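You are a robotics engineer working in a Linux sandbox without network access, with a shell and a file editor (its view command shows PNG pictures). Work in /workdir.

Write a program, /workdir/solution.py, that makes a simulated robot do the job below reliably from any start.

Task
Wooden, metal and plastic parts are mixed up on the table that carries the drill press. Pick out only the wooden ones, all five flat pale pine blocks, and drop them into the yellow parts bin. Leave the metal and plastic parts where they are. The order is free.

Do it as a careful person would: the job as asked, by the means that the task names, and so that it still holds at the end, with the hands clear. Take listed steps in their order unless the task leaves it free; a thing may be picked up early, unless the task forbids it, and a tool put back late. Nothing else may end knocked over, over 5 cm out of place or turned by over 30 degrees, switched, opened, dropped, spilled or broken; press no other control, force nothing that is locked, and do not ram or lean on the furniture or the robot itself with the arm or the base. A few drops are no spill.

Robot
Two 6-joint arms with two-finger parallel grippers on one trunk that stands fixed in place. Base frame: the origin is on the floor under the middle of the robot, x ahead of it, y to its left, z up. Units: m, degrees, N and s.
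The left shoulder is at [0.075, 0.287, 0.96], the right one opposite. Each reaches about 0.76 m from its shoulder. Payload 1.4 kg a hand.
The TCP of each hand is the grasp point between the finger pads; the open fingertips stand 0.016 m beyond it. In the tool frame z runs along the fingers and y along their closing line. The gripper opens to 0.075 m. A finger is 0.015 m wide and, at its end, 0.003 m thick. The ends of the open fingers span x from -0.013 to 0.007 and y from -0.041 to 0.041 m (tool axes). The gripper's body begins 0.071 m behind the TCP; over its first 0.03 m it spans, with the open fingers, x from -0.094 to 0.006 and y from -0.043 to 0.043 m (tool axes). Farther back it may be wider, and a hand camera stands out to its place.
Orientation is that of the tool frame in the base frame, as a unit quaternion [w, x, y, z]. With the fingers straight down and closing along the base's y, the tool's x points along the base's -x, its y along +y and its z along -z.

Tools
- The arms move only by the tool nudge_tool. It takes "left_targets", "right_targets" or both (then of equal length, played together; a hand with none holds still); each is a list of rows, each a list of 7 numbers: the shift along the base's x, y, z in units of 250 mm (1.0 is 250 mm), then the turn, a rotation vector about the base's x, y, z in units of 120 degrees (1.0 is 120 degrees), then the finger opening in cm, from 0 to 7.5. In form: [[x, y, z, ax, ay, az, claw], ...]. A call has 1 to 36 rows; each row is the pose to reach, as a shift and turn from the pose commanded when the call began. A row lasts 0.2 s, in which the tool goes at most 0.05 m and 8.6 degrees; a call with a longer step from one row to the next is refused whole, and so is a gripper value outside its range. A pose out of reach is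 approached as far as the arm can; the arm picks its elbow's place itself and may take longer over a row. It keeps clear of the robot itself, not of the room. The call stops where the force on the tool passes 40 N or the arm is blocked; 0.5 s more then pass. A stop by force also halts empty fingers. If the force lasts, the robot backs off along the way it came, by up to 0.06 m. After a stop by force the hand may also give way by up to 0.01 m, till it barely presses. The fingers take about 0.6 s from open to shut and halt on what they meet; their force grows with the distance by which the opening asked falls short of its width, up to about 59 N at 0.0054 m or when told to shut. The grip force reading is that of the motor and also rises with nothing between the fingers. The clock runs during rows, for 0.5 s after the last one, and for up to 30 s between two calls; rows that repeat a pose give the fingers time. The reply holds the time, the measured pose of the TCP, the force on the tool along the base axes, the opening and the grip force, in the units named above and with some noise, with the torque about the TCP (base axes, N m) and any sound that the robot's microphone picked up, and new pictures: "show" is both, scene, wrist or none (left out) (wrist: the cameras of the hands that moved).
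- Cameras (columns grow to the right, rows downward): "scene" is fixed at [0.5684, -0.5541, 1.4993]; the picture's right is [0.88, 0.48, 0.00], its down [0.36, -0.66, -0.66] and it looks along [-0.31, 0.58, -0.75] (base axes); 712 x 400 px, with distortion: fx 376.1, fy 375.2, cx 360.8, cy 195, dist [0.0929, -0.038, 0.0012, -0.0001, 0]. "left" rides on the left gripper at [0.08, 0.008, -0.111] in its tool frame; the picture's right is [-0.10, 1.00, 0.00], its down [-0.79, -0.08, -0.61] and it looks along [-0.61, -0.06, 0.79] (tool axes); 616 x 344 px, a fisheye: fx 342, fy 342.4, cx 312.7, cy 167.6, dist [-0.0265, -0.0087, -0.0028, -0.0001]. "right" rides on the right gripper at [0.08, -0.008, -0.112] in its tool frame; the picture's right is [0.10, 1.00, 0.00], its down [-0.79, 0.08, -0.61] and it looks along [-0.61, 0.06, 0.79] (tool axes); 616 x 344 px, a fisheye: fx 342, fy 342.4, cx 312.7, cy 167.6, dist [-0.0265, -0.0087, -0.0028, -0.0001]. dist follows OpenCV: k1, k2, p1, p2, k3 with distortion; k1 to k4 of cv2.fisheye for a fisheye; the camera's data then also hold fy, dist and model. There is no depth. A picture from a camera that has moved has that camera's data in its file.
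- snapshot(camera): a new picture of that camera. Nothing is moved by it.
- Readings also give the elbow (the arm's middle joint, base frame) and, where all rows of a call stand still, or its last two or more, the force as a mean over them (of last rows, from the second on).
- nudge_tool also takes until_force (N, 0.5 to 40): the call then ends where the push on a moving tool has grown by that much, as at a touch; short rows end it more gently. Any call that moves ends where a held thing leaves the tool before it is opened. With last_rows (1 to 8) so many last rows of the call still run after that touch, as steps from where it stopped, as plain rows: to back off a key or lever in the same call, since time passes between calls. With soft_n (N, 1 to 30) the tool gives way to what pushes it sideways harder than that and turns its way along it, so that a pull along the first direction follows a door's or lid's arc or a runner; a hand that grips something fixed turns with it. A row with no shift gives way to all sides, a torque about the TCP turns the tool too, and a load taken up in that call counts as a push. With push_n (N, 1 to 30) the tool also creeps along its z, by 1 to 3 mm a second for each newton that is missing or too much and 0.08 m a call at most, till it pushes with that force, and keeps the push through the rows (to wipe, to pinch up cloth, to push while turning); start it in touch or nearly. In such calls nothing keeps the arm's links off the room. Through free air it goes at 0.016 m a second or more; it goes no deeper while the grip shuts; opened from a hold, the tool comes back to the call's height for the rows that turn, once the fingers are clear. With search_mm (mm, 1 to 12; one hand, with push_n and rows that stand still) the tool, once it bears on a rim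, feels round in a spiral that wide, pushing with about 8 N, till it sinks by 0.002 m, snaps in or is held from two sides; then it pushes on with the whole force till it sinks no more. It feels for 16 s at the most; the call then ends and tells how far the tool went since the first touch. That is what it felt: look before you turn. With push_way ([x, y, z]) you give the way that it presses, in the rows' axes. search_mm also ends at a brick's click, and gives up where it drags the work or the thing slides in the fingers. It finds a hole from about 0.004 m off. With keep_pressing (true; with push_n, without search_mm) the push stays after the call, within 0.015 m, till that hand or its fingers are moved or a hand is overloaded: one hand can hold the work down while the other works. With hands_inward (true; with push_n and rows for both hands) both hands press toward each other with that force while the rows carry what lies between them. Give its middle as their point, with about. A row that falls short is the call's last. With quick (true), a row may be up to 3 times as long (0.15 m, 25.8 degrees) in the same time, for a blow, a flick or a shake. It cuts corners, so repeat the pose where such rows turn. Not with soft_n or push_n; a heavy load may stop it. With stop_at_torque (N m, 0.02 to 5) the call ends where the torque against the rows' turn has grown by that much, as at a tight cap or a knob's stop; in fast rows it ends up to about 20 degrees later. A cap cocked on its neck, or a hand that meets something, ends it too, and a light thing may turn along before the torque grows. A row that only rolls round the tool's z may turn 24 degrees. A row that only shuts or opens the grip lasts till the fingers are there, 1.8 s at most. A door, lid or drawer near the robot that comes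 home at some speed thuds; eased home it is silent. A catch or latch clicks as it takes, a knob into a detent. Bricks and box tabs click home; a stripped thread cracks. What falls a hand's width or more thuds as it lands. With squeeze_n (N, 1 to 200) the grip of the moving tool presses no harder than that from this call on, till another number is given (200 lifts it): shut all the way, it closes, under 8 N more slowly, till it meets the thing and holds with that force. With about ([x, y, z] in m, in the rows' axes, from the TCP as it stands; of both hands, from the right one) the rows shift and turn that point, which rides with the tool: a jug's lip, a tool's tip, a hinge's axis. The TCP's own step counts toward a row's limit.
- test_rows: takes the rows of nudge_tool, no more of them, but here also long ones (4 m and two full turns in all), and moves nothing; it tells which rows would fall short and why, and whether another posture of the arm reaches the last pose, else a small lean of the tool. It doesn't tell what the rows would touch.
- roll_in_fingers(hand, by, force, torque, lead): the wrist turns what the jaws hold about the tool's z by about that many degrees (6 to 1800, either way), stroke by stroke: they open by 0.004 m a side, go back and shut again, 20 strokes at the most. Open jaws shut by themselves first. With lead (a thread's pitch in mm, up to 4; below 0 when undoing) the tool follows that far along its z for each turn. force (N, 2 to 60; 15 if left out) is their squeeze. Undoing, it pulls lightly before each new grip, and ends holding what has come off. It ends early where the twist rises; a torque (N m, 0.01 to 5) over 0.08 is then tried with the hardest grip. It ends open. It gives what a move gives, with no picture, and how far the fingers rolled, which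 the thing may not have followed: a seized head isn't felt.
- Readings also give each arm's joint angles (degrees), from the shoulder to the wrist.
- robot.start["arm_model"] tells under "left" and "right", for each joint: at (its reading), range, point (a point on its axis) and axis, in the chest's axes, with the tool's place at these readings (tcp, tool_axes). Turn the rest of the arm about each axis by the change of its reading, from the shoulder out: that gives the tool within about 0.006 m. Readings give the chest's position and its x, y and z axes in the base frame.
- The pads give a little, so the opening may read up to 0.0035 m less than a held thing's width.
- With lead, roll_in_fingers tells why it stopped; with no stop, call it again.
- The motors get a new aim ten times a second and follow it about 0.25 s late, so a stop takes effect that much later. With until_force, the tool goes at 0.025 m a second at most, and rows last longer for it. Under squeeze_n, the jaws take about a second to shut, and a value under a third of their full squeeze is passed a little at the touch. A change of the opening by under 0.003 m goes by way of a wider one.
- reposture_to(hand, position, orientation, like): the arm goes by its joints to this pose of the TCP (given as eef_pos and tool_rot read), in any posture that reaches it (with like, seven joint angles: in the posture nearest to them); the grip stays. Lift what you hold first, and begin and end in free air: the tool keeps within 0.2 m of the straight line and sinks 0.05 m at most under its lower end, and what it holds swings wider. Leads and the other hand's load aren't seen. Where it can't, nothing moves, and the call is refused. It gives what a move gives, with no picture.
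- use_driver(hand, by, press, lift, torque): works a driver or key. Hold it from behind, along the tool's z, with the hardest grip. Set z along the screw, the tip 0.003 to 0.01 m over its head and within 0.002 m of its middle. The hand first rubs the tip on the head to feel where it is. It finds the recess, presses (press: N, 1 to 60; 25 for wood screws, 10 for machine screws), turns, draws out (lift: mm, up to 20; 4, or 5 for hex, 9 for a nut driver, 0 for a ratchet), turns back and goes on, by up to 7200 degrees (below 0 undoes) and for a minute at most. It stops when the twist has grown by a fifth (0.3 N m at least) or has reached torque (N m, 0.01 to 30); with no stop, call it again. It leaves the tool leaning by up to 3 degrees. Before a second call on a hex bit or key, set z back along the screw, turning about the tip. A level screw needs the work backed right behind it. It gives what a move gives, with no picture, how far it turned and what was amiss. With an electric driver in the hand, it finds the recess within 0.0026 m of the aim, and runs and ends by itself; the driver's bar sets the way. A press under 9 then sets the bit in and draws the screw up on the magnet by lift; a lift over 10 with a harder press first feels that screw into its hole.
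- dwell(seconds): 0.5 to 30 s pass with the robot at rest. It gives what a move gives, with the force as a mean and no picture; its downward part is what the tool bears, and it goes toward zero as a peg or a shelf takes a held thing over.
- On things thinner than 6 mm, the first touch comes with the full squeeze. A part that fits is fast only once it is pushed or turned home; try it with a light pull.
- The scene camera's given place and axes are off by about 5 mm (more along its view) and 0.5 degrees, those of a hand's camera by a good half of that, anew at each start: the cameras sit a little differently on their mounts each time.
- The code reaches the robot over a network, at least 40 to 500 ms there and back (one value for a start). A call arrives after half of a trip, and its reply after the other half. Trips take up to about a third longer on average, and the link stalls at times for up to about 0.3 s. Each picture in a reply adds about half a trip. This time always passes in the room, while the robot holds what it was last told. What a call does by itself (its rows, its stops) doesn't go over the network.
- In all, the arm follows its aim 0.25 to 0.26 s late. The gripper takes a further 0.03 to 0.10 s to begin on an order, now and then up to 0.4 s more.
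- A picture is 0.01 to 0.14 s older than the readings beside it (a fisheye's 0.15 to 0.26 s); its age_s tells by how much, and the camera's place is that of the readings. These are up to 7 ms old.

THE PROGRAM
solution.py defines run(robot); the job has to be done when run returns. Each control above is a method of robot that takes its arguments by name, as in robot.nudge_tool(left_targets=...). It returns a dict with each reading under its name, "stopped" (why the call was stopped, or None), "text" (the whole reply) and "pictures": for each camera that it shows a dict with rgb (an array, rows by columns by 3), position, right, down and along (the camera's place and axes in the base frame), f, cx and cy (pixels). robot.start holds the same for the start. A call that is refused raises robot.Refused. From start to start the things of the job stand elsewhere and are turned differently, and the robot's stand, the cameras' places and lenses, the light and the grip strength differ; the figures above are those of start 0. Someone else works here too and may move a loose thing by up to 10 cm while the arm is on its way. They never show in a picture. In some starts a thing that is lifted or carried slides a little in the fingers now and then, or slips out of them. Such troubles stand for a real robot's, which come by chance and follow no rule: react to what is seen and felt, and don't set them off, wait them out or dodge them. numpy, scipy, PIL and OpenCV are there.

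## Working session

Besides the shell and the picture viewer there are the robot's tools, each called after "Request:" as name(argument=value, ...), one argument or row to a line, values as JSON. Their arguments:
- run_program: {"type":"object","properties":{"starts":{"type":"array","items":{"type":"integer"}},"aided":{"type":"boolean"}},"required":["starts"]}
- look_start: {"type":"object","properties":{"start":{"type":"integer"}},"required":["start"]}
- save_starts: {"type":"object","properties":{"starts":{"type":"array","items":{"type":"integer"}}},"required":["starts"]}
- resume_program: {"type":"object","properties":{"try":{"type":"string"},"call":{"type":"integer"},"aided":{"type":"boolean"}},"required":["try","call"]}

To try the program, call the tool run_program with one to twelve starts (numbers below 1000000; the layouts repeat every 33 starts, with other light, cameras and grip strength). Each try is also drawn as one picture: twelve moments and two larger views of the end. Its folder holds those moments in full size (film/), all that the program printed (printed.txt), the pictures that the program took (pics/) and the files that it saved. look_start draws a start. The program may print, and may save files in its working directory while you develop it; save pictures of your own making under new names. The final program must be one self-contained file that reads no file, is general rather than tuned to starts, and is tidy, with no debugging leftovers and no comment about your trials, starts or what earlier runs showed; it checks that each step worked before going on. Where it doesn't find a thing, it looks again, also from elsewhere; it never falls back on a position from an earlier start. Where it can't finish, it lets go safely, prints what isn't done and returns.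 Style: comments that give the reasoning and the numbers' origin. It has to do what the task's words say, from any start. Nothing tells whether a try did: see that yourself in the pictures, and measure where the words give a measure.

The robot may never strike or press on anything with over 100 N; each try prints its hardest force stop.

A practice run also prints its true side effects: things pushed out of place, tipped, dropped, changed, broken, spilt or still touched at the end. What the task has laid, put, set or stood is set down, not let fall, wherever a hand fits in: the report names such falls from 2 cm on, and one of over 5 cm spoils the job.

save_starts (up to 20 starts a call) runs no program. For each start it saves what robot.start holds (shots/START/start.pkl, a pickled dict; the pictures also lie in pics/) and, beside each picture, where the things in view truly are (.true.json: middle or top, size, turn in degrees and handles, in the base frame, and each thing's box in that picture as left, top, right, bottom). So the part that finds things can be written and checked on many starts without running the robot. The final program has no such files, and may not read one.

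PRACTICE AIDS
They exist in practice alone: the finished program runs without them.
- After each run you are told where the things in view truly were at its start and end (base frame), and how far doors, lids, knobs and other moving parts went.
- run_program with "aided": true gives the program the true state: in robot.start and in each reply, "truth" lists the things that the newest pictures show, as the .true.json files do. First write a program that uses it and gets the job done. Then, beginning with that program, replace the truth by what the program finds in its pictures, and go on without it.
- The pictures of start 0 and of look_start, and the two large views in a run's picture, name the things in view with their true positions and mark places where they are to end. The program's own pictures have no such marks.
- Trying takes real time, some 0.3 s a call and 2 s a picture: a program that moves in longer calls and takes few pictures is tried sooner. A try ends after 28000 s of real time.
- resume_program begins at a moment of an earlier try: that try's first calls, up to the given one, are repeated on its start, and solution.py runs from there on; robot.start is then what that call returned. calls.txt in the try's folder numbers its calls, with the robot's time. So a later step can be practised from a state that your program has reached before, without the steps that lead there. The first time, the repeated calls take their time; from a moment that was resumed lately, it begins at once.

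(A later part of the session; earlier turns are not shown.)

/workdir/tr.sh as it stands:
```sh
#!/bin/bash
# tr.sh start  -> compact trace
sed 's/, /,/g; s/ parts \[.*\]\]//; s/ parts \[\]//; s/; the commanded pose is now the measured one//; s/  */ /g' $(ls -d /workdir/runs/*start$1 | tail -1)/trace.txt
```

Request:
run_program(
  starts=[136,137,138,139,140,141,142,143,144,145,146,147],
)

```text
start 136: the program ran to its end; ended at 536 s after 358 calls; force stops 0; side effects: none; picture: runs/018_start136/film.png
truly, at the start (base frame, m): pine blank middle [0.475, -0.289, 0.709], turned 14.0 degrees; parts bin middle [0.414, 0.11, 0.745], turned 90.0 degrees; pine blank middle [0.359, -0.005, 0.709], turned -3.0 degrees; pine blank middle [0.374, -0.15, 0.709], turned 85.0 degrees; pine blank middle [0.484, -0.2, 0.709], turned 180.0 degrees; pine blank middle [0.476, -0.08, 0.709], turned 40.0 degrees; sprocket middle [0.304, -0.2, 0.707], turned 90.0 degrees; battery connector middle [0.304, -0.1, 0.708], turned 90.0 degrees; wheel hub middle [0.594, -0.28, 0.709], turned 90.0 degrees; drill bit middle [0.65, -0.09, 1.209], turned to 0.0 degrees (shut 0.0, open 360.0)
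truly, at the end (base frame, m): pine blank middle [0.358, 0.106, 0.751], turned 6.0 degrees; parts bin middle [0.415, 0.11, 0.745], turned 90.0 degrees; pine blank middle [0.361, 0.112, 0.713], turned 0.0 degrees; pine blank middle [0.361, 0.11, 0.732], turned -180.0 degrees; pine blank middle [0.464, 0.109, 0.732], turned 180.0 degrees; drill press plug middle [0.34, 0.505, 0.772], turned 0.0 degrees; sprocket middle [0.304, -0.2, 0.707], turned 90.0 degrees; drill press cord middle [0.479, 0.355, 0.706]; belt sander plug middle [0.58, 0.505, 0.772], turned 0.0 degrees; battery connector middle [0.304, -0.1, 0.708], turned 90.0 degrees; wheel hub middle [0.594, -0.28, 0.709], turned 90.0 degrees
truly, parts that move: drill bit turns from 0 (shut) to 360 (open) degrees: 0 at the start, 0 to 0 on the way, 0 at the end
Setback: the bin is not seen under the hand.
Done: all five blocks are in the bin.
cpu 63 looks 70

start 137: the program ran to its end; ended at 463 s after 262 calls; force stops 0; side effects: none; picture: runs/018_start137/film.png
truly, at the start (base frame, m): pine blank middle [0.386, -0.223, 0.709], turned -126.0 degrees; parts bin middle [0.44, 0.18, 0.745], turned 90.0 degrees; pine blank middle [0.4, 0.02, 0.709], turned 93.0 degrees; pine blank middle [0.4, -0.08, 0.709], turned 85.0 degrees; pine blank middle [0.516, -0.183, 0.709], turned 50.0 degrees; pine blank middle [0.491, -0.015, 0.709], turned -110.0 degrees; sprocket middle [0.33, -0.13, 0.707], turned 90.0 degrees; battery connector middle [0.33, -0.03, 0.708], turned 90.0 degrees; wheel hub middle [0.62, -0.21, 0.709], turned 90.0 degrees
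truly, at the end (base frame, m): pine blank middle [0.396, 0.18, 0.751], turned 0.0 degrees; parts bin middle [0.44, 0.18, 0.745], turned 90.0 degrees; pine blank middle [0.393, 0.183, 0.732], turned -180.0 degrees; pine blank middle [0.487, 0.175, 0.732], turned 2.0 degrees; pine blank middle [0.479, 0.181, 0.713], turned -2.0 degrees; drill press plug middle [0.39, 0.555, 0.772], turned 0.0 degrees; drill press cord middle [0.529, 0.405, 0.706]; sprocket middle [0.33, -0.13, 0.707], turned 90.0 degrees; belt sander plug middle [0.63, 0.555, 0.772], turned 0.0 degrees
Setback: a block is no longer where it was.
Done: all five blocks are in the bin.
cpu 43 looks 47

start 138: the program ran to its end; ended at 405 s after 269 calls; force stops 0; side effects: none; picture: runs/018_start138/film.png
truly, at the start (base frame, m): pine blank middle [0.327, -0.271, 0.709], turned 110.0 degrees; parts bin middle [0.373, 0.122, 0.745], turned 101.0 degrees; pine blank middle [0.35, -0.026, 0.709], turned 93.0 degrees; pine blank middle [0.35, -0.126, 0.709], turned 85.0 degrees; pine blank middle [0.468, -0.24, 0.709], turned 23.0 degrees; pine blank middle [0.458, -0.071, 0.709], turned 159.0 degrees; sprocket middle [0.28, -0.176, 0.707], turned 90.0 degrees; battery connector middle [0.28, -0.076, 0.708], turned 90.0 degrees; wheel hub middle [0.57, -0.256, 0.709], turned 90.0 degrees
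truly, at the end (base frame, m): pine blank middle [0.418, 0.127, 0.732], turned -170.0 degrees; parts bin middle [0.373, 0.122, 0.745], turned 101.0 degrees; pine blank middle [0.324, 0.115, 0.713], turned -169.0 degrees; pine blank middle [0.313, 0.11, 0.732], turned -167.0 degrees; pine blank middle [0.313, 0.114, 0.751], turned 14.0 degrees; pine blank middle [0.414, 0.131, 0.713], turned -169.0 degrees; drill press plug middle [0.34, 0.505, 0.772], turned 0.0 degrees; drill press cord middle [0.479, 0.355, 0.706]; sprocket middle [0.28, -0.176, 0.707], turned 90.0 degrees; belt sander plug middle [0.58, 0.505, 0.772], turned 0.0 degrees; battery connector middle [0.28, -0.076, 0.708], turned 90.0 degrees; wheel hub middle [0.57, -0.256, 0.709], turned 90.0 degrees
truly, parts that move: drill bit turns from 0 (shut) to 360 (open) degrees: 0 at the start, 0 to 0 on the way, 0 at the end
Setback: a block is no longer where it was.
Done: all five blocks are in the bin.
cpu 40 looks 48

start 139: the program ran to its end; ended at 473 s after 287 calls; force stops 0; side effects: none; picture: runs/018_start139/film.png
truly, at the start (base frame, m): pine blank middle [0.318, -0.292, 0.709], turned -180.0 degrees; parts bin middle [0.398, 0.106, 0.745], turned -53.0 degrees; pine blank middle [0.35, -0.077, 0.709], turned 93.0 degrees; pine blank middle [0.35, -0.177, 0.709], turned 85.0 degrees; pine blank middle [0.467, -0.252, 0.709], turned 151.0 degrees; pine blank middle [0.462, -0.135, 0.709], turned -3.0 degrees; sprocket middle [0.28, -0.227, 0.707], turned 90.0 degrees; battery connector middle [0.28, -0.127, 0.708], turned 90.0 degrees; wheel hub middle [0.57, -0.307, 0.709], turned 90.0 degrees; drill bit middle [0.65, -0.09, 1.209], turned to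 0.0 degrees (shut 0.0, open 360.0)
truly, at the end (base frame, m): pine blank middle [0.438, 0.138, 0.751], turned -144.0 degrees; parts bin middle [0.398, 0.106, 0.745], turned -53.0 degrees; pine blank middle [0.443, 0.138, 0.713], turned -144.0 degrees; pine blank middle [0.443, 0.14, 0.732], turned -144.0 degrees; pine blank middle [0.358, 0.079, 0.732], turned -144.0 degrees; pine blank middle [0.37, 0.081, 0.713], turned 32.0 degrees; drill press plug middle [0.34, 0.505, 0.772], turned 0.0 degrees; sprocket middle [0.28, -0.227, 0.707], turned 90.0 degrees; drill press cord middle [0.479, 0.355, 0.706]; battery connector middle [0.28, -0.127, 0.708], turned 90.0 degrees; belt sander plug middle [0.58, 0.505, 0.772], turned 0.0 degrees; wheel hub middle [0.57, -0.307, 0.709], turned 90.0 degrees
truly, parts that move: drill bit turns from 0 (shut) to 360 (open) degrees: 0 at the start, 0 to 0 on the way, 0 at the end
Setback: a block is no longer where it was.
Setback: stopped in row 9 (left hand): the held thing left the tool; the commanded pose is now the measured one.
Done: all five blocks are in the bin.
cpu 43 looks 51

start 140: the program ran to its end; ended at 263 s after 126 calls; force stops 0; side effects: near bin was pushed out of place; near bin is still touched; picture: runs/018_start140/film.png
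truly, at the start (base frame, m): pine blank middle [0.297, -0.227, 0.709], turned 11.0 degrees; parts bin middle [0.346, 0.191, 0.745], turned -80.0 degrees; pine blank middle [0.35, 0.02, 0.709], turned 93.0 degrees; pine blank middle [0.381, -0.108, 0.709], turned -82.0 degrees; pine blank middle [0.462, -0.222, 0.709], turned 19.0 degrees; pine blank middle [0.458, 0.034, 0.709], turned -120.0 degrees; sprocket middle [0.28, -0.13, 0.707], turned 90.0 degrees; battery connector middle [0.28, -0.03, 0.708], turned 90.0 degrees; wheel hub middle [0.57, -0.21, 0.709], turned 90.0 degrees; drill press cord middle [0.479, 0.405, 0.706]; drill bit middle [0.65, -0.04, 1.209], turned to 0.0 degrees (shut 0.0, open 360.0)
truly, at the end (base frame, m): pine blank middle [0.297, -0.227, 0.709], turned 11.0 degrees; pine blank middle [0.357, 0.254, 0.709], turned 19.0 degrees; pine blank middle [0.381, -0.108, 0.709], turned -82.0 degrees; pine blank middle [0.462, -0.222, 0.709], turned 19.0 degrees; pine blank middle [0.458, 0.034, 0.709], turned -120.0 degrees; drill press plug middle [0.34, 0.556, 0.772], turned 0.0 degrees; drill press cord middle [0.48, 0.406, 0.706]; sprocket middle [0.28, -0.13, 0.707], turned 90.0 degrees; belt sander plug middle [0.58, 0.555, 0.772], turned 0.0 degrees
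truly, parts that move: drill bit turns from 0 (shut) to 360 (open) degrees: 0 at the start, 0 to 0 on the way, 0 at the end
Setback: the bin is not seen under the hand.
Setback: the hand does not come to rest over the bin.
Setback: the hand is held up short of its aim.
Setback: the bin is no longer where it was.
Not done: 0 of the blocks are in the bin, 4 still on the table, and 1 could not be found.
cpu 46 looks 35

start 141: the program ran to its end; ended at 494 s after 338 calls; force stops 0; side effects: near bin was pushed out of place; picture: runs/018_start141/film.png
truly, at the start (base frame, m): pine blank middle [0.4, -0.274, 0.709], turned 90.0 degrees; parts bin middle [0.41, 0.083, 0.745], turned -88.0 degrees; pine blank middle [0.4, -0.074, 0.709], turned 93.0 degrees; pine blank middle [0.4, -0.174, 0.709], turned 85.0 degrees; pine blank middle [0.523, -0.233, 0.709], turned -71.0 degrees; pine blank middle [0.483, -0.088, 0.709], turned 97.0 degrees; sprocket middle [0.33, -0.224, 0.707], turned 90.0 degrees; battery connector middle [0.33, -0.124, 0.708], turned 90.0 degrees; wheel hub middle [0.62, -0.304, 0.709], turned 90.0 degrees
truly, at the end (base frame, m): pine blank middle [0.412, 0.073, 0.732], turned 176.0 degrees; parts bin middle [0.46, 0.074, 0.745], turned -91.0 degrees; pine blank middle [0.513, 0.055, 0.734], turned 167.0 degrees; pine blank middle [0.51, 0.096, 0.723], turned 167.0 degrees; pine blank middle [0.513, 0.104, 0.742], turned -2.0 degrees; pine blank middle [0.419, 0.074, 0.713], turned -3.0 degrees; drill press plug middle [0.39, 0.505, 0.772], turned 0.0 degrees; sprocket middle [0.33, -0.224, 0.707], turned 90.0 degrees; drill press cord middle [0.529, 0.355, 0.706]; battery connector middle [0.33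, -0.124, 0.708], turned 90.0 degrees; belt sander plug middle [0.63, 0.505, 0.772], turned 0.0 degrees
truly, parts that move: drill bit turns from 0 (shut) to 360 (open) degrees: 0 at the start, 0 to 0 on the way, 0 at the end
Setback: stopped in row 13 (left hand): the held thing left the tool; the commanded pose is now the measured one.
Done: all five blocks are in the bin.
cpu 69 looks 57

start 142: the program ran to its end; ended at 574 s after 365 calls; force stops 0; side effects: none; picture: runs/018_start142/film.png
truly, at the start (base frame, m): pine blank middle [0.4, -0.276, 0.709], turned 90.0 degrees; parts bin middle [0.421, 0.09, 0.745], turned -87.0 degrees; pine blank middle [0.389, -0.032, 0.709], turned -2.0 degrees; pine blank middle [0.426, -0.155, 0.709], turned 59.0 degrees; pine blank middle [0.504, -0.291, 0.709], turned 77.0 degrees; pine blank middle [0.535, -0.089, 0.709], turned 69.0 degrees; sprocket middle [0.33, -0.226, 0.707], turned 90.0 degrees; battery connector middle [0.33, -0.126, 0.708], turned 90.0 degrees
truly, at the end (base frame, m): pine blank middle [0.467, 0.096, 0.732], turned -177.0 degrees; parts bin middle [0.42, 0.09, 0.745], turned -87.0 degrees; pine blank middle [0.38, 0.089, 0.713], turned 4.0 degrees; pine blank middle [0.371, 0.089, 0.732], turned -177.0 degrees; pine blank middle [0.479, 0.089, 0.751], turned -179.0 degrees; drill press plug middle [0.39, 0.505, 0.772], turned 0.0 degrees; sprocket middle [0.33, -0.226, 0.707], turned 90.0 degrees; drill press cord middle [0.529, 0.355, 0.706]; battery connector middle [0.33, -0.126, 0.708], turned 90.0 degrees; belt sander plug middle [0.63, 0.505, 0.772], turned 0.0 degrees
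truly, parts that move: drill bit turns from 0 (shut) to 360 (open) degrees: 0 at the start, 0 to 0 on the way, 0 at the end
Setback: a block is no longer where it was.
Done: all five blocks are in the bin.
cpu 48 looks 59

start 143: the program ran to its end; ended at 342 s after 237 calls; force stops 0; side effects: none; picture: runs/018_start143/film.png
truly, at the start (base frame, m): pine blank middle [0.417, -0.248, 0.709], turned 166.0 degrees; parts bin middle [0.428, 0.155, 0.745], turned 97.0 degrees; pine blank middle [0.427, 0.0, 0.709], turned 93.0 degrees; pine blank middle [0.427, -0.1, 0.709], turned 85.0 degrees; pine blank middle [0.533, -0.207, 0.709], turned -130.0 degrees; pine blank middle [0.527, -0.013, 0.709], turned 163.0 degrees; sprocket middle [0.357, -0.15, 0.707], turned 90.0 degrees; battery connector middle [0.357, -0.05, 0.708], turned 90.0 degrees
truly, at the end (base frame, m): pine blank middle [0.385, 0.151, 0.751], turned -173.0 degrees; parts bin middle [0.428, 0.155, 0.745], turned 97.0 degrees; pine blank middle [0.475, 0.159, 0.732], turned -173.0 degrees; drill press plug middle [0.39, 0.555, 0.772], turned 0.0 degrees; drill press cord middle [0.529, 0.405, 0.706]; sprocket middle [0.357, -0.15, 0.707], turned 90.0 degrees; belt sander plug middle [0.63, 0.555, 0.772], turned 0.0 degrees
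Done: all five blocks are in the bin.
cpu 29 looks 39

start 144: the program ran to its end; ended at 424 s after 296 calls; force stops 0; side effects: none; picture: runs/018_start144/film.png
truly, at the start (base frame, m): pine blank middle [0.433, -0.235, 0.709], turned 168.0 degrees; parts bin middle [0.451, 0.16, 0.745], turned 79.0 degrees; pine blank middle [0.375, 0.004, 0.709], turned -167.0 degrees; pine blank middle [0.4, -0.128, 0.709], turned 85.0 degrees; pine blank middle [0.549, -0.162, 0.709], turned 124.0 degrees; pine blank middle [0.51, -0.039, 0.709], turned 123.0 degrees; sprocket middle [0.33, -0.178, 0.707], turned 90.0 degrees; battery connector middle [0.33, -0.078, 0.708], turned 90.0 degrees; wheel hub middle [0.62, -0.258, 0.709], turned 90.0 degrees
truly, at the end (base frame, m): pine blank middle [0.496, 0.153, 0.732], turned 169.0 degrees; parts bin middle [0.451, 0.16, 0.745], turned 79.0 degrees; pine blank middle [0.405, 0.173, 0.732], turned 169.0 degrees; pine blank middle [0.403, 0.172, 0.751], turned 170.0 degrees; pine blank middle [0.492, 0.154, 0.713], turned 169.0 degrees; drill press plug middle [0.39, 0.555, 0.772], turned 0.0 degrees; sprocket middle [0.33, -0.178, 0.707], turned 90.0 degrees; drill press cord middle [0.529, 0.405, 0.706]; belt sander plug middle [0.63, 0.555, 0.772], turned 0.0 degrees; battery connector middle [0.33, -0.078, 0.708], turned 90.0 degrees
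Setback: stopped in row 4 (right hand): the held thing left the tool; the commanded pose is now the measured one.
Done: all five blocks are in the bin.
cpu 45 looks 51

start 145: the program ran to its end; ended at 385 s after 282 calls; force stops 0; side effects: none; picture: runs/018_start145/film.png
truly, at the start (base frame, m): pine blank middle [0.4, -0.224, 0.709], turned 90.0 degrees; parts bin middle [0.439, 0.175, 0.745], turned 70.0 degrees; pine blank middle [0.418, -0.011, 0.709], turned 98.0 degrees; pine blank middle [0.4, -0.124, 0.709], turned 85.0 degrees; pine blank middle [0.497, -0.181, 0.709], turned 178.0 degrees; pine blank middle [0.526, -0.028, 0.709], turned -118.0 degrees; sprocket middle [0.33, -0.174, 0.707], turned 90.0 degrees; battery connector middle [0.33, -0.074, 0.708], turned 90.0 degrees; wheel hub middle [0.62, -0.254, 0.709], turned 90.0 degrees
truly, at the end (base frame, m): pine blank middle [0.391, 0.195, 0.751], turned 160.0 degrees; parts bin middle [0.439, 0.175, 0.745], turned 70.0 degrees; pine blank middle [0.478, 0.162, 0.713], turned 162.0 degrees; pine blank middle [0.486, 0.161, 0.732], turned 161.0 degrees; pine blank middle [0.394, 0.19, 0.732], turned -20.0 degrees; drill press plug middle [0.39, 0.555, 0.772], turned 0.0 degrees; sprocket middle [0.33, -0.174, 0.707], turned 90.0 degrees; drill press cord middle [0.529, 0.405, 0.706]; belt sander plug middle [0.63, 0.555, 0.772], turned 0.0 degrees; battery connector middle [0.33, -0.074, 0.708], turned 90.0 degrees
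truly, parts that move: drill bit turns from 0 (shut) to 360 (open) degrees: 0 at the start, 0 to 0 on the way, 0 at the end
Setback: a block is no longer where it was.
Done: all five blocks are in the bin.
cpu 40 looks 47

start 146: the program ran to its end; ended at 500 s after 335 calls; force stops 0; side effects: none; picture: runs/018_start146/film.png
truly, at the start (base frame, m): pine blank middle [0.472, -0.227, 0.709], turned -36.0 degrees; parts bin middle [0.44, 0.182, 0.745], turned 90.0 degrees; pine blank middle [0.384, 0.059, 0.709], turned -168.0 degrees; pine blank middle [0.4, -0.078, 0.709], turned 85.0 degrees; pine blank middle [0.51, -0.128, 0.709], turned -180.0 degrees; pine blank middle [0.501, -0.032, 0.709], turned -142.0 degrees; battery connector middle [0.33, -0.028, 0.708], turned 90.0 degrees; sprocket middle [0.33, -0.128, 0.707], turned 90.0 degrees
truly, at the end (base frame, m): pine blank middle [0.395, 0.185, 0.751], turned -1.0 degrees; parts bin middle [0.44, 0.182, 0.745], turned 90.0 degrees; pine blank middle [0.481, 0.186, 0.713], turned -179.0 degrees; pine blank middle [0.395, 0.185, 0.732], turned 179.0 degrees; pine blank middle [0.487, 0.182, 0.732], turned -180.0 degrees; drill press plug middle [0.39, 0.555, 0.772], turned 0.0 degrees; sprocket middle [0.33, -0.128, 0.707], turned 90.0 degrees; drill press cord middle [0.529, 0.405, 0.706]; belt sander plug middle [0.63, 0.555, 0.772], turned 0.0 degrees
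truly, parts that move: drill bit turns from 0 (shut) to 360 (open) degrees: 0 at the start, 0 to 0 on the way, 0 at the end
Setback: stopped in row 8 (left hand): the held thing left the tool; the commanded pose is now the measured one.
Setback: a block is no longer where it was.
Done: all five blocks are in the bin.
cpu 52 looks 58

start 147: the program ran to its end; ended at 616 s after 339 calls; force stops 0; side effects: none; picture: runs/018_start147/film.png
truly, at the start (base frame, m): pine blank middle [0.4, -0.247, 0.709], turned 8.0 degrees; parts bin middle [0.49, 0.175, 0.745], turned 90.0 degrees; pine blank middle [0.408, 0.044, 0.709], turned -178.0 degrees; pine blank middle [0.45, -0.085, 0.709], turned 85.0 degrees; pine blank middle [0.575, -0.119, 0.709], turned 69.0 degrees; pine blank middle [0.558, 0.022, 0.709], turned -162.0 degrees; sprocket middle [0.38, -0.135, 0.707], turned 90.0 degrees; battery connector middle [0.38, -0.035, 0.708], turned 90.0 degrees
truly, at the end (base frame, m): pine blank middle [0.535, 0.178, 0.742], turned 0.0 degrees; parts bin middle [0.49, 0.175, 0.745], turned 90.0 degrees; pine blank middle [0.527, 0.177, 0.713], turned -178.0 degrees; pine blank middle [0.444, 0.179, 0.732], turned 178.0 degrees; pine blank middle [0.443, 0.178, 0.751], turned -180.0 degrees; pine blank middle [0.432, 0.178, 0.713], turned -177.0 degrees; drill press plug middle [0.44, 0.555, 0.772], turned 0.0 degrees; sprocket middle [0.38, -0.135, 0.707], turned 90.0 degrees; drill press cord middle [0.579, 0.405, 0.706]
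truly, parts that move: vacuum cleaner power button slides from 0 (shut) to 2 (open) mm: -0 at the start, -0 to -0 on the way, -0 at the end
Setback: the bin is not seen under the hand.
Done: all five blocks are in the bin.
cpu 59 looks 68
```

```bash
cd /workdir; ./tr.sh 140 | cut -c1-210 | head -90
```

```text
 look 0 corr [-5.1 3.1 3.1 -1.2 -2.5 -0.4] seen [(346,26,93),(378,-102,99),(460,-216,19),(295,-222,11),(453,41,61)] kept [] marks [(337,195,-170)]
SURVEY []
 5.5 l n14 at [266,409,985,1,0,-11] lag [-4,-1,-1] F [-1.7,-1.8,-1.6] w 0.0751 
 8.7 r n12 at [331,-199,987,25,0,-28] lag [1,1,1] F [2.0,1.8,2.1] w 0.0751 
 look 1 corr [ 0.1 0.5 -1.5 -0. 0.8 0.6] seen [(346,25,93),(453,41,61)] kept [(378,-102,99),(460,-216,19),(295,-222,11)] marks [(337,196,-170),(647,82,90)]
PICK ['left',(346,25,93)]
 13.8 r n12 at [269,-408,987,0,0,-12] lag [-1,2,0] F [-1.7,1.9,-2.3] w 0.0751 
 18.8 l n20 at [341,71,827,-86,0,-1] lag [-2,0,2] F [-3.9,3.9,0.3] w 0.0751 
 look 2 corr [-5.7 0.8 -2.7 -0.3 -0. 0.3] seen [(345,25,93),(378,-102,99),(454,42,61)] kept [(460,-216,19),(295,-222,11)] marks [(340,194,-171),(647,82,90)]
 23.1 l n 8 at [342,52,764,-87,0,0] lag [-2,2,3] F [-2.3,3.8,1.6] w 0.0751 
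 look 3 corr [-1.8 1.7 -1.8 -0.1 -0.1 0.4] seen [(346,25,93),(454,42,61)] kept [(378,-102,99),(460,-216,19),(295,-222,11)] marks [(341,193,-172),(647,82,90)]
 25.9 l n 2 at [343,51,754,-86,0,0] lag [-1,1,3] F [-2.4,3.0,1.6] w 0.0751 
 27.1 l n 2 at [344,50,746,-86,0,0] lag [-1,1,4] F [-2.3,2.8,2.3] w 0.0751 
 28.4 l n 2 at [344,50,739,-87,0,0] lag [-1,0,4] F [-1.5,3.4,1.3] w 0.0751 
 29.6 l n 2 at [345,50,731,-86,0,0] lag [0,0,4] F [-2.2,2.7,2.0] w 0.0751 
 30.8 l n 2 at [346,48,726,-87,1,0] lag [2,-2,5] F [0.0,0.5,1.1] w 0.0751 
 32.3 l n 2 at [346,49,726,-87,0,0] lag [2,-2,4] F [-2.7,2.5,2.9] w 0.0592 
 33.9 l n 4 at [343,52,755,-87,-1,0] lag [-1,1,-6] F [3.5,-3.4,-3.1] w 0.0592 
 look 4 corr [-0.3 0.6 -1.3 0. -0.1 0.2] seen [(454,42,60)] kept [(378,-102,99),(460,-216,19),(295,-222,11)] marks [(341,192,-172),(647,82,90)] held [-33.7 -0. 7.7] -2
STORE ['left']
 41.5 l n22 at [352,193,837,8,0,-12] lag [-2,-2,-2] F [-3.5,-0.5,-0.4] w 0.0586 
 SCENE bin (320,290,-164) sure True
 look 5 corr [-1. 1.8 4.8 0.3 -0.4 -0.3] seen [(453,41,61),(378,-102,99),(461,-215,20)] kept [(295,-222,11)] marks [(320,289,-165),(647,82,90)] held [-23.7 0.1 9.4] -1
 46.0 l n 8 at [340,288,842,15,-1,-12] lag [1,-7,-2] F [3.8,-2.5,-0.9] w 0.0586 
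 SCENE bin (285,384,-166) sure True
 look 6 corr [-0.6 1.9 3.6 -0.1 -0.3 0.1] seen [(453,41,61)] kept [(378,-102,99),(461,-215,20),(295,-222,11)] marks [(285,383,-167),(647,82,90)] held [-22.9 0.2 13.4] -10
 50.2 l n 8 at [296,361,844,12,-6,-4] lag [-8,-27,-1] F [-2.6,-6.6,-0.4] w 0.0586 
 SCENE bin (273,379,-179) sure True
 look 7 corr [-0.3 1. 1.7 -0.5 -0.3 0. ] seen [(453,40,61)] kept [(378,-102,99),(461,-215,20),(295,-222,11)] marks [(273,379,-179),(647,82,90)] held [-23.9 0.4 13.2] -7
SETBACK ('the bin is not seen under the hand',)
 SCENE bin (273,379,-179) sure False
 look 8 corr [-0.4 0.5 0.2 -0.1 -0. -0. ] seen [(454,39,61)] kept [(378,-102,99),(461,-215,20),(295,-222,11)] marks [(273,379,-179),(647,82,90)] held [-24. 0.5 13.3] -6
 58.3 l n18 at [328,200,983,-25,0,-27] lag [-2,0,-3] F [2.3,-2.6,-0.5] w 0.0586 
 SCENE bin (273,379,-179) sure False
 look 9 corr [ 0. -0.5 2.6 0.1 -0.8 -0.3] seen [(453,40,61),(378,-102,99),(297,-222,11),(460,-217,19)] kept [] marks [(273,379,-179),(647,82,90)] held [-23.2 0.5 12.9] -8
 64.0 l n13 at [261,121,967,0,0,0] lag [1,1,0] F [-1.8,3.2,-2.3] w 0.0586 
 SCENE bin (273,379,-179) sure False
 look 10 corr [ 0.4 -0.4 0.5 0.1 -0.4 -0.1] seen [(379,-102,99),(461,-216,19),(296,-222,11)] kept [(453,40,61)] marks [(252,471,168),(647,82,90)] held [-24.2 0.4 13.9] -7
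STORE ['left']
 70.7 l n19 at [222,401,838,-10,-16,-6] lag [-47,-66,-3] F [-6.8,-14.6,-0.4] w 0.0586 
 look 11 corr [-0. -0.2 -0.2 -0. -0. 0. ] seen [] kept [(379,-102,99),(461,-216,19),(296,-222,11)] marks [(252,471,168),(647,82,90)] held [-24.1 0.6 14.2] -8
 75.2 l n 8 at [220,403,841,-10,-16,-5] lag [-49,-64,1] F [-6.2,-11.4,0.5] w 0.0586 
 look 12 corr [ 0.1 -0.3 1.3 -0.2 -0.1 0. ] seen [(416,73,-43,'z727',-14,-3)] kept [(379,-102,99),(461,-216,19),(296,-222,11)] marks [(254,495,150),(647,82,90)] held [-24.1 0.7 14.5] -8
 82.0 l n17 at [213,415,843,-29,-20,-10] lag [-56,-70,2] F [-6.1,-10.9,1.7] w 0.0586 
 look 13 corr [ 1.5 2.4 1.2 0.1 -0.3 0.1] seen [] kept [(416,73,-43,'z727',-14,-3),(379,-102,99),(461,-216,19),(296,-222,11)] marks [(251,491,148),(647,82,90)] held [-24. 0.5 14.9] -9
 87.5 l n13 at [219,416,847,-30,-19,-11] lag [-48,-66,6] F [-1.7,-8.1,3.3] w 0.0586 
 look 14 corr [ 0.1 0.1 -0. -0. -0. 0. ] seen [] kept [(416,73,-43,'z727',-14,-3),(379,-102,99),(461,-216,19),(296,-222,11)] marks [(251,491,148),(647,82,90)] held [-25. 0.7 16.2] -7
 93.1 l n13 at [220,416,849,-31,-19,-11] lag [-46,-66,5] F [-1.2,-8.0,3.9] w 0.0586 
 look 15 corr [ 0. 0. -0.1 -0. -0. 0. ] seen [] kept [(416,73,-43,'z727',-14,-3),(379,-102,99),(461,-216,19),(296,-222,11)] marks [(251,491,148),(647,82,90)] held [-25.2 0.8 16.6] -7
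SETBACK ('the hand does not come to rest over the bin',)
STORE ['left']
 105.1 l n40 at [257,397,862,144,18,8] lag [-39,-66,5] F [-0.9,-5.3,3.5] w 0.0589 
 look 16 corr [-0. -0.1 -0.3 -0.1 -0. 0.1] seen [] kept [(416,73,-43,'z727',-14,-3),(379,-102,99),(461,-216,19),(296,-222,11)] marks [(251,491,148),(647,82,90)] held [-21.3 0.9 14.7] -2
 109.6 l n 8 at [257,395,855,144,17,8] lag [-37,-70,4] F [-5.3,-12.1,1.9] w 0.0589 
 look 17 corr [ 3.3 0. -1.5 -0.2 -0.6 -0.6] seen [] kept [(416,73,-43,'z727',-14,-3),(379,-102,99),(461,-216,19),(296,-222,11)] marks [(244,491,152),(647,82,90)] held [-20.6 0.8 16.8] -5
 121.9 l n42 at [206,418,846,-24,-18,-24] lag [-54,-64,-5] F [-7.3,-9.6,1.1] w 0.0589 
 look 18 corr [ 1.3 -1. 5.3 0.1 -1. 0.3] seen [] kept [(416,73,-43,'z727',-14,-3),(379,-102,99),(461,-216,19),(296,-222,11)] marks [(244,492,151),(647,82,90)] held [-20.3 0.8 16.3] -7
 128.5 l n15 at [212,415,851,-27,-18,-27] lag [-48,-66,1] F [-7.4,-11.7,3.3] w 0.0589 
 look 19 corr [ 0.2 -0.2 -0.1 -0.1 -0.1 0. ] seen [(251,353,-95,'z743',-9,78)] kept [(416,73,-43,'z727',-14,-3),(379,-102,99),(461,-216,19),(296,-222,11)] marks [(243,492,150),(647,82,90)] held [-20.6 0.8 16.2]
 141.1 l n42 at [252,400,860,146,17,8] lag [-35,-67,3] F [-0.7,-5.8,2.0] w 0.0589 
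 look 20 corr [ 2.4 0.5 -5.7 -1.1 -1.6 -0.2] seen [(248,359,55,'z736',11,28)] kept [(416,73,-43,'z727',-14,-3),(379,-102,99),(461,-216,19),(296,-222,11)] marks [(242,492,150),(647,82,90)] held [-19.5 0.9 15.1] 
SETBACK ('the hand does not come to rest over the bin',)
STORE ['left']
 153.9 l n43 at [206,419,845,-26,-19,-25] lag [-53,-61,-4] F [-5.0,-3.0,0.8] w 0.0589 
 look 21 corr [ 0.8 -1.6 4.2 0. -0.7 0.1] seen [(240,359,129,'z754',-82,-5)] kept [(416,73,-43,'z727',-14,-3),(379,-102,99),(461,-216,19),(296,-222,11)] marks [(242,492,149),(647,82,90)] held [-20.4 0.8 15.3] -
 160.4 l n14 at [216,412,850,-28,-19,-29] lag [-42,-69,0] F [-4.4,-11.5,2.2] w 0.0589 
 SCENE bin (237,511,148) sure True
 look 22 corr [ 0.1 4.1 -0.3 0.3 0.1 0.2] seen [(253,349,76,'z741',-2,86)] kept [(240,359,129,'z754',-82,-5),(416,73,-43,'z727',-14,-3),(379,-102,99),(461,-216,19),(296,-222,11)] marks [(237,503,146),(647,82,90
 166.9 l n14 at [217,421,857,-31,-19,-32] lag [-35,-72,8] F [-1.7,-8.3,3.6] w 0.0589 
 look 23 corr [ 0.6 0.6 -0.3 -0. 0. -0.1] seen [(261,343,35,'z742',-37,1)] kept [(416,73,-43,'z727',-14,-3),(379,-102,99),(461,-216,19),(296,-222,11)] marks [(236,502,147),(647,82,90)] held [-20.4 0.6 14.5] -5
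 173.7 l n14 at [216,421,857,-31,-19,-32] lag [-35,-70,8] F [-3.5,-11.2,4.3] w 0.0589 
 look 24 corr [ 0.2 0.2 -0. 0. 0. -0. ] seen [(260,345,36,'z742',-37,2)] kept [(416,73,-43,'z727',-14,-3),(379,-102,99),(461,-216,19),(296,-222,11)] marks [(235,501,147),(647,82,90)] held [-20.5 0.7 14.2] -5
 179.8 l n13 at [216,421,857,-31,-18,-32] lag [-36,-69,7] F [-2.2,-8.0,3.4] w 0.0589 
 look 25 corr [ 0.1 -0.1 -0. -0. 0. -0. ] seen [(264,334,-107,'z740',4,83)] kept [(416,73,-43,'z727',-14,-3),(379,-102,99),(461,-216,19),(296,-222,11)] marks [(235,502,147),(647,82,90)] held [-20.6 0.7 13.8] -4
SETBACK ('the hand does not come to rest over the bin',)
STORE ['left']
 193.1 l n45 at [243,417,871,142,15,25] lag [-31,-60,2] F [-2.3,-4.7,1.1] w 0.0589 
 look 26 corr [-0.1 -0.1 1.1 0. -0.1 -0. ] seen [(272,353,54,'z742',-10,44)] kept [(416,73,-43,'z727',-14,-3),(379,-102,99),(461,-216,19),(296,-222,11)] marks [(245,488,158),(647,82,90)] held [-18.9 0.8 16.1] -
 205.3 l n39 at [267,479,852,-21,0,0] lag [1,0,-2] F [1.0,1.1,-2.1] w 0.0589 
 look 27 corr [0. 0. 0. 0. 0. 0.] seen [] kept [(416,73,-43,'z727',-14,-3),(379,-102,99),(461,-216,19),(296,-222,11)] marks [(245,488,158),(647,82,90)] held [-20.1 0.6 16.3] -9
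SETBACK ('the bin is not seen under the hand',)
 SCENE bin (245,488,158) sure False
 look 28 corr [0. 0. 0. 0. 0. 0.] seen [] kept [(416,73,-43,'z727',-14,-3),(379,-102,99),(461,-216,19),(296,-222,11)] marks [(245,488,158),(647,82,90)] held [-20.3 0.6 16. ] -8
 213.1 l n18 at [327,200,981,-25,0,-28] lag [-3,0,-6] F [-0.2,1.1,-2.3] w 0.0589 
 SCENE bin (245,488,158) sure False
 look 29 corr [ 0. 0.6 2.3 0. -0.5 0.2] seen [(378,-102,99),(297,-222,11),(460,-217,19),(453,40,60)] kept [] marks [(245,488,158),(647,82,90)] held [-19.2 0.8 16. ] -9
 219.1 l n13 at [260,122,966,0,0,0] lag [0,2,-1] F [-1.2,1.4,-1.3] w 0.0589 
 SCENE bin (245,488,158) sure False
 look 30 corr [ 0.1 0.1 -0.3 0.4 -0.5 -0.1] seen [(461,-216,19),(378,-102,99),(296,-223,11)] kept [(453,40,60)] marks [(245,488,158),(647,82,90)] held [-20.1 0.6 16.3] -8
 224.5 l n13 at [281,299,974,-50,0,-5] lag [1,-1,-3] F [1.6,-1.1,-0.8] w 0.0589 
```

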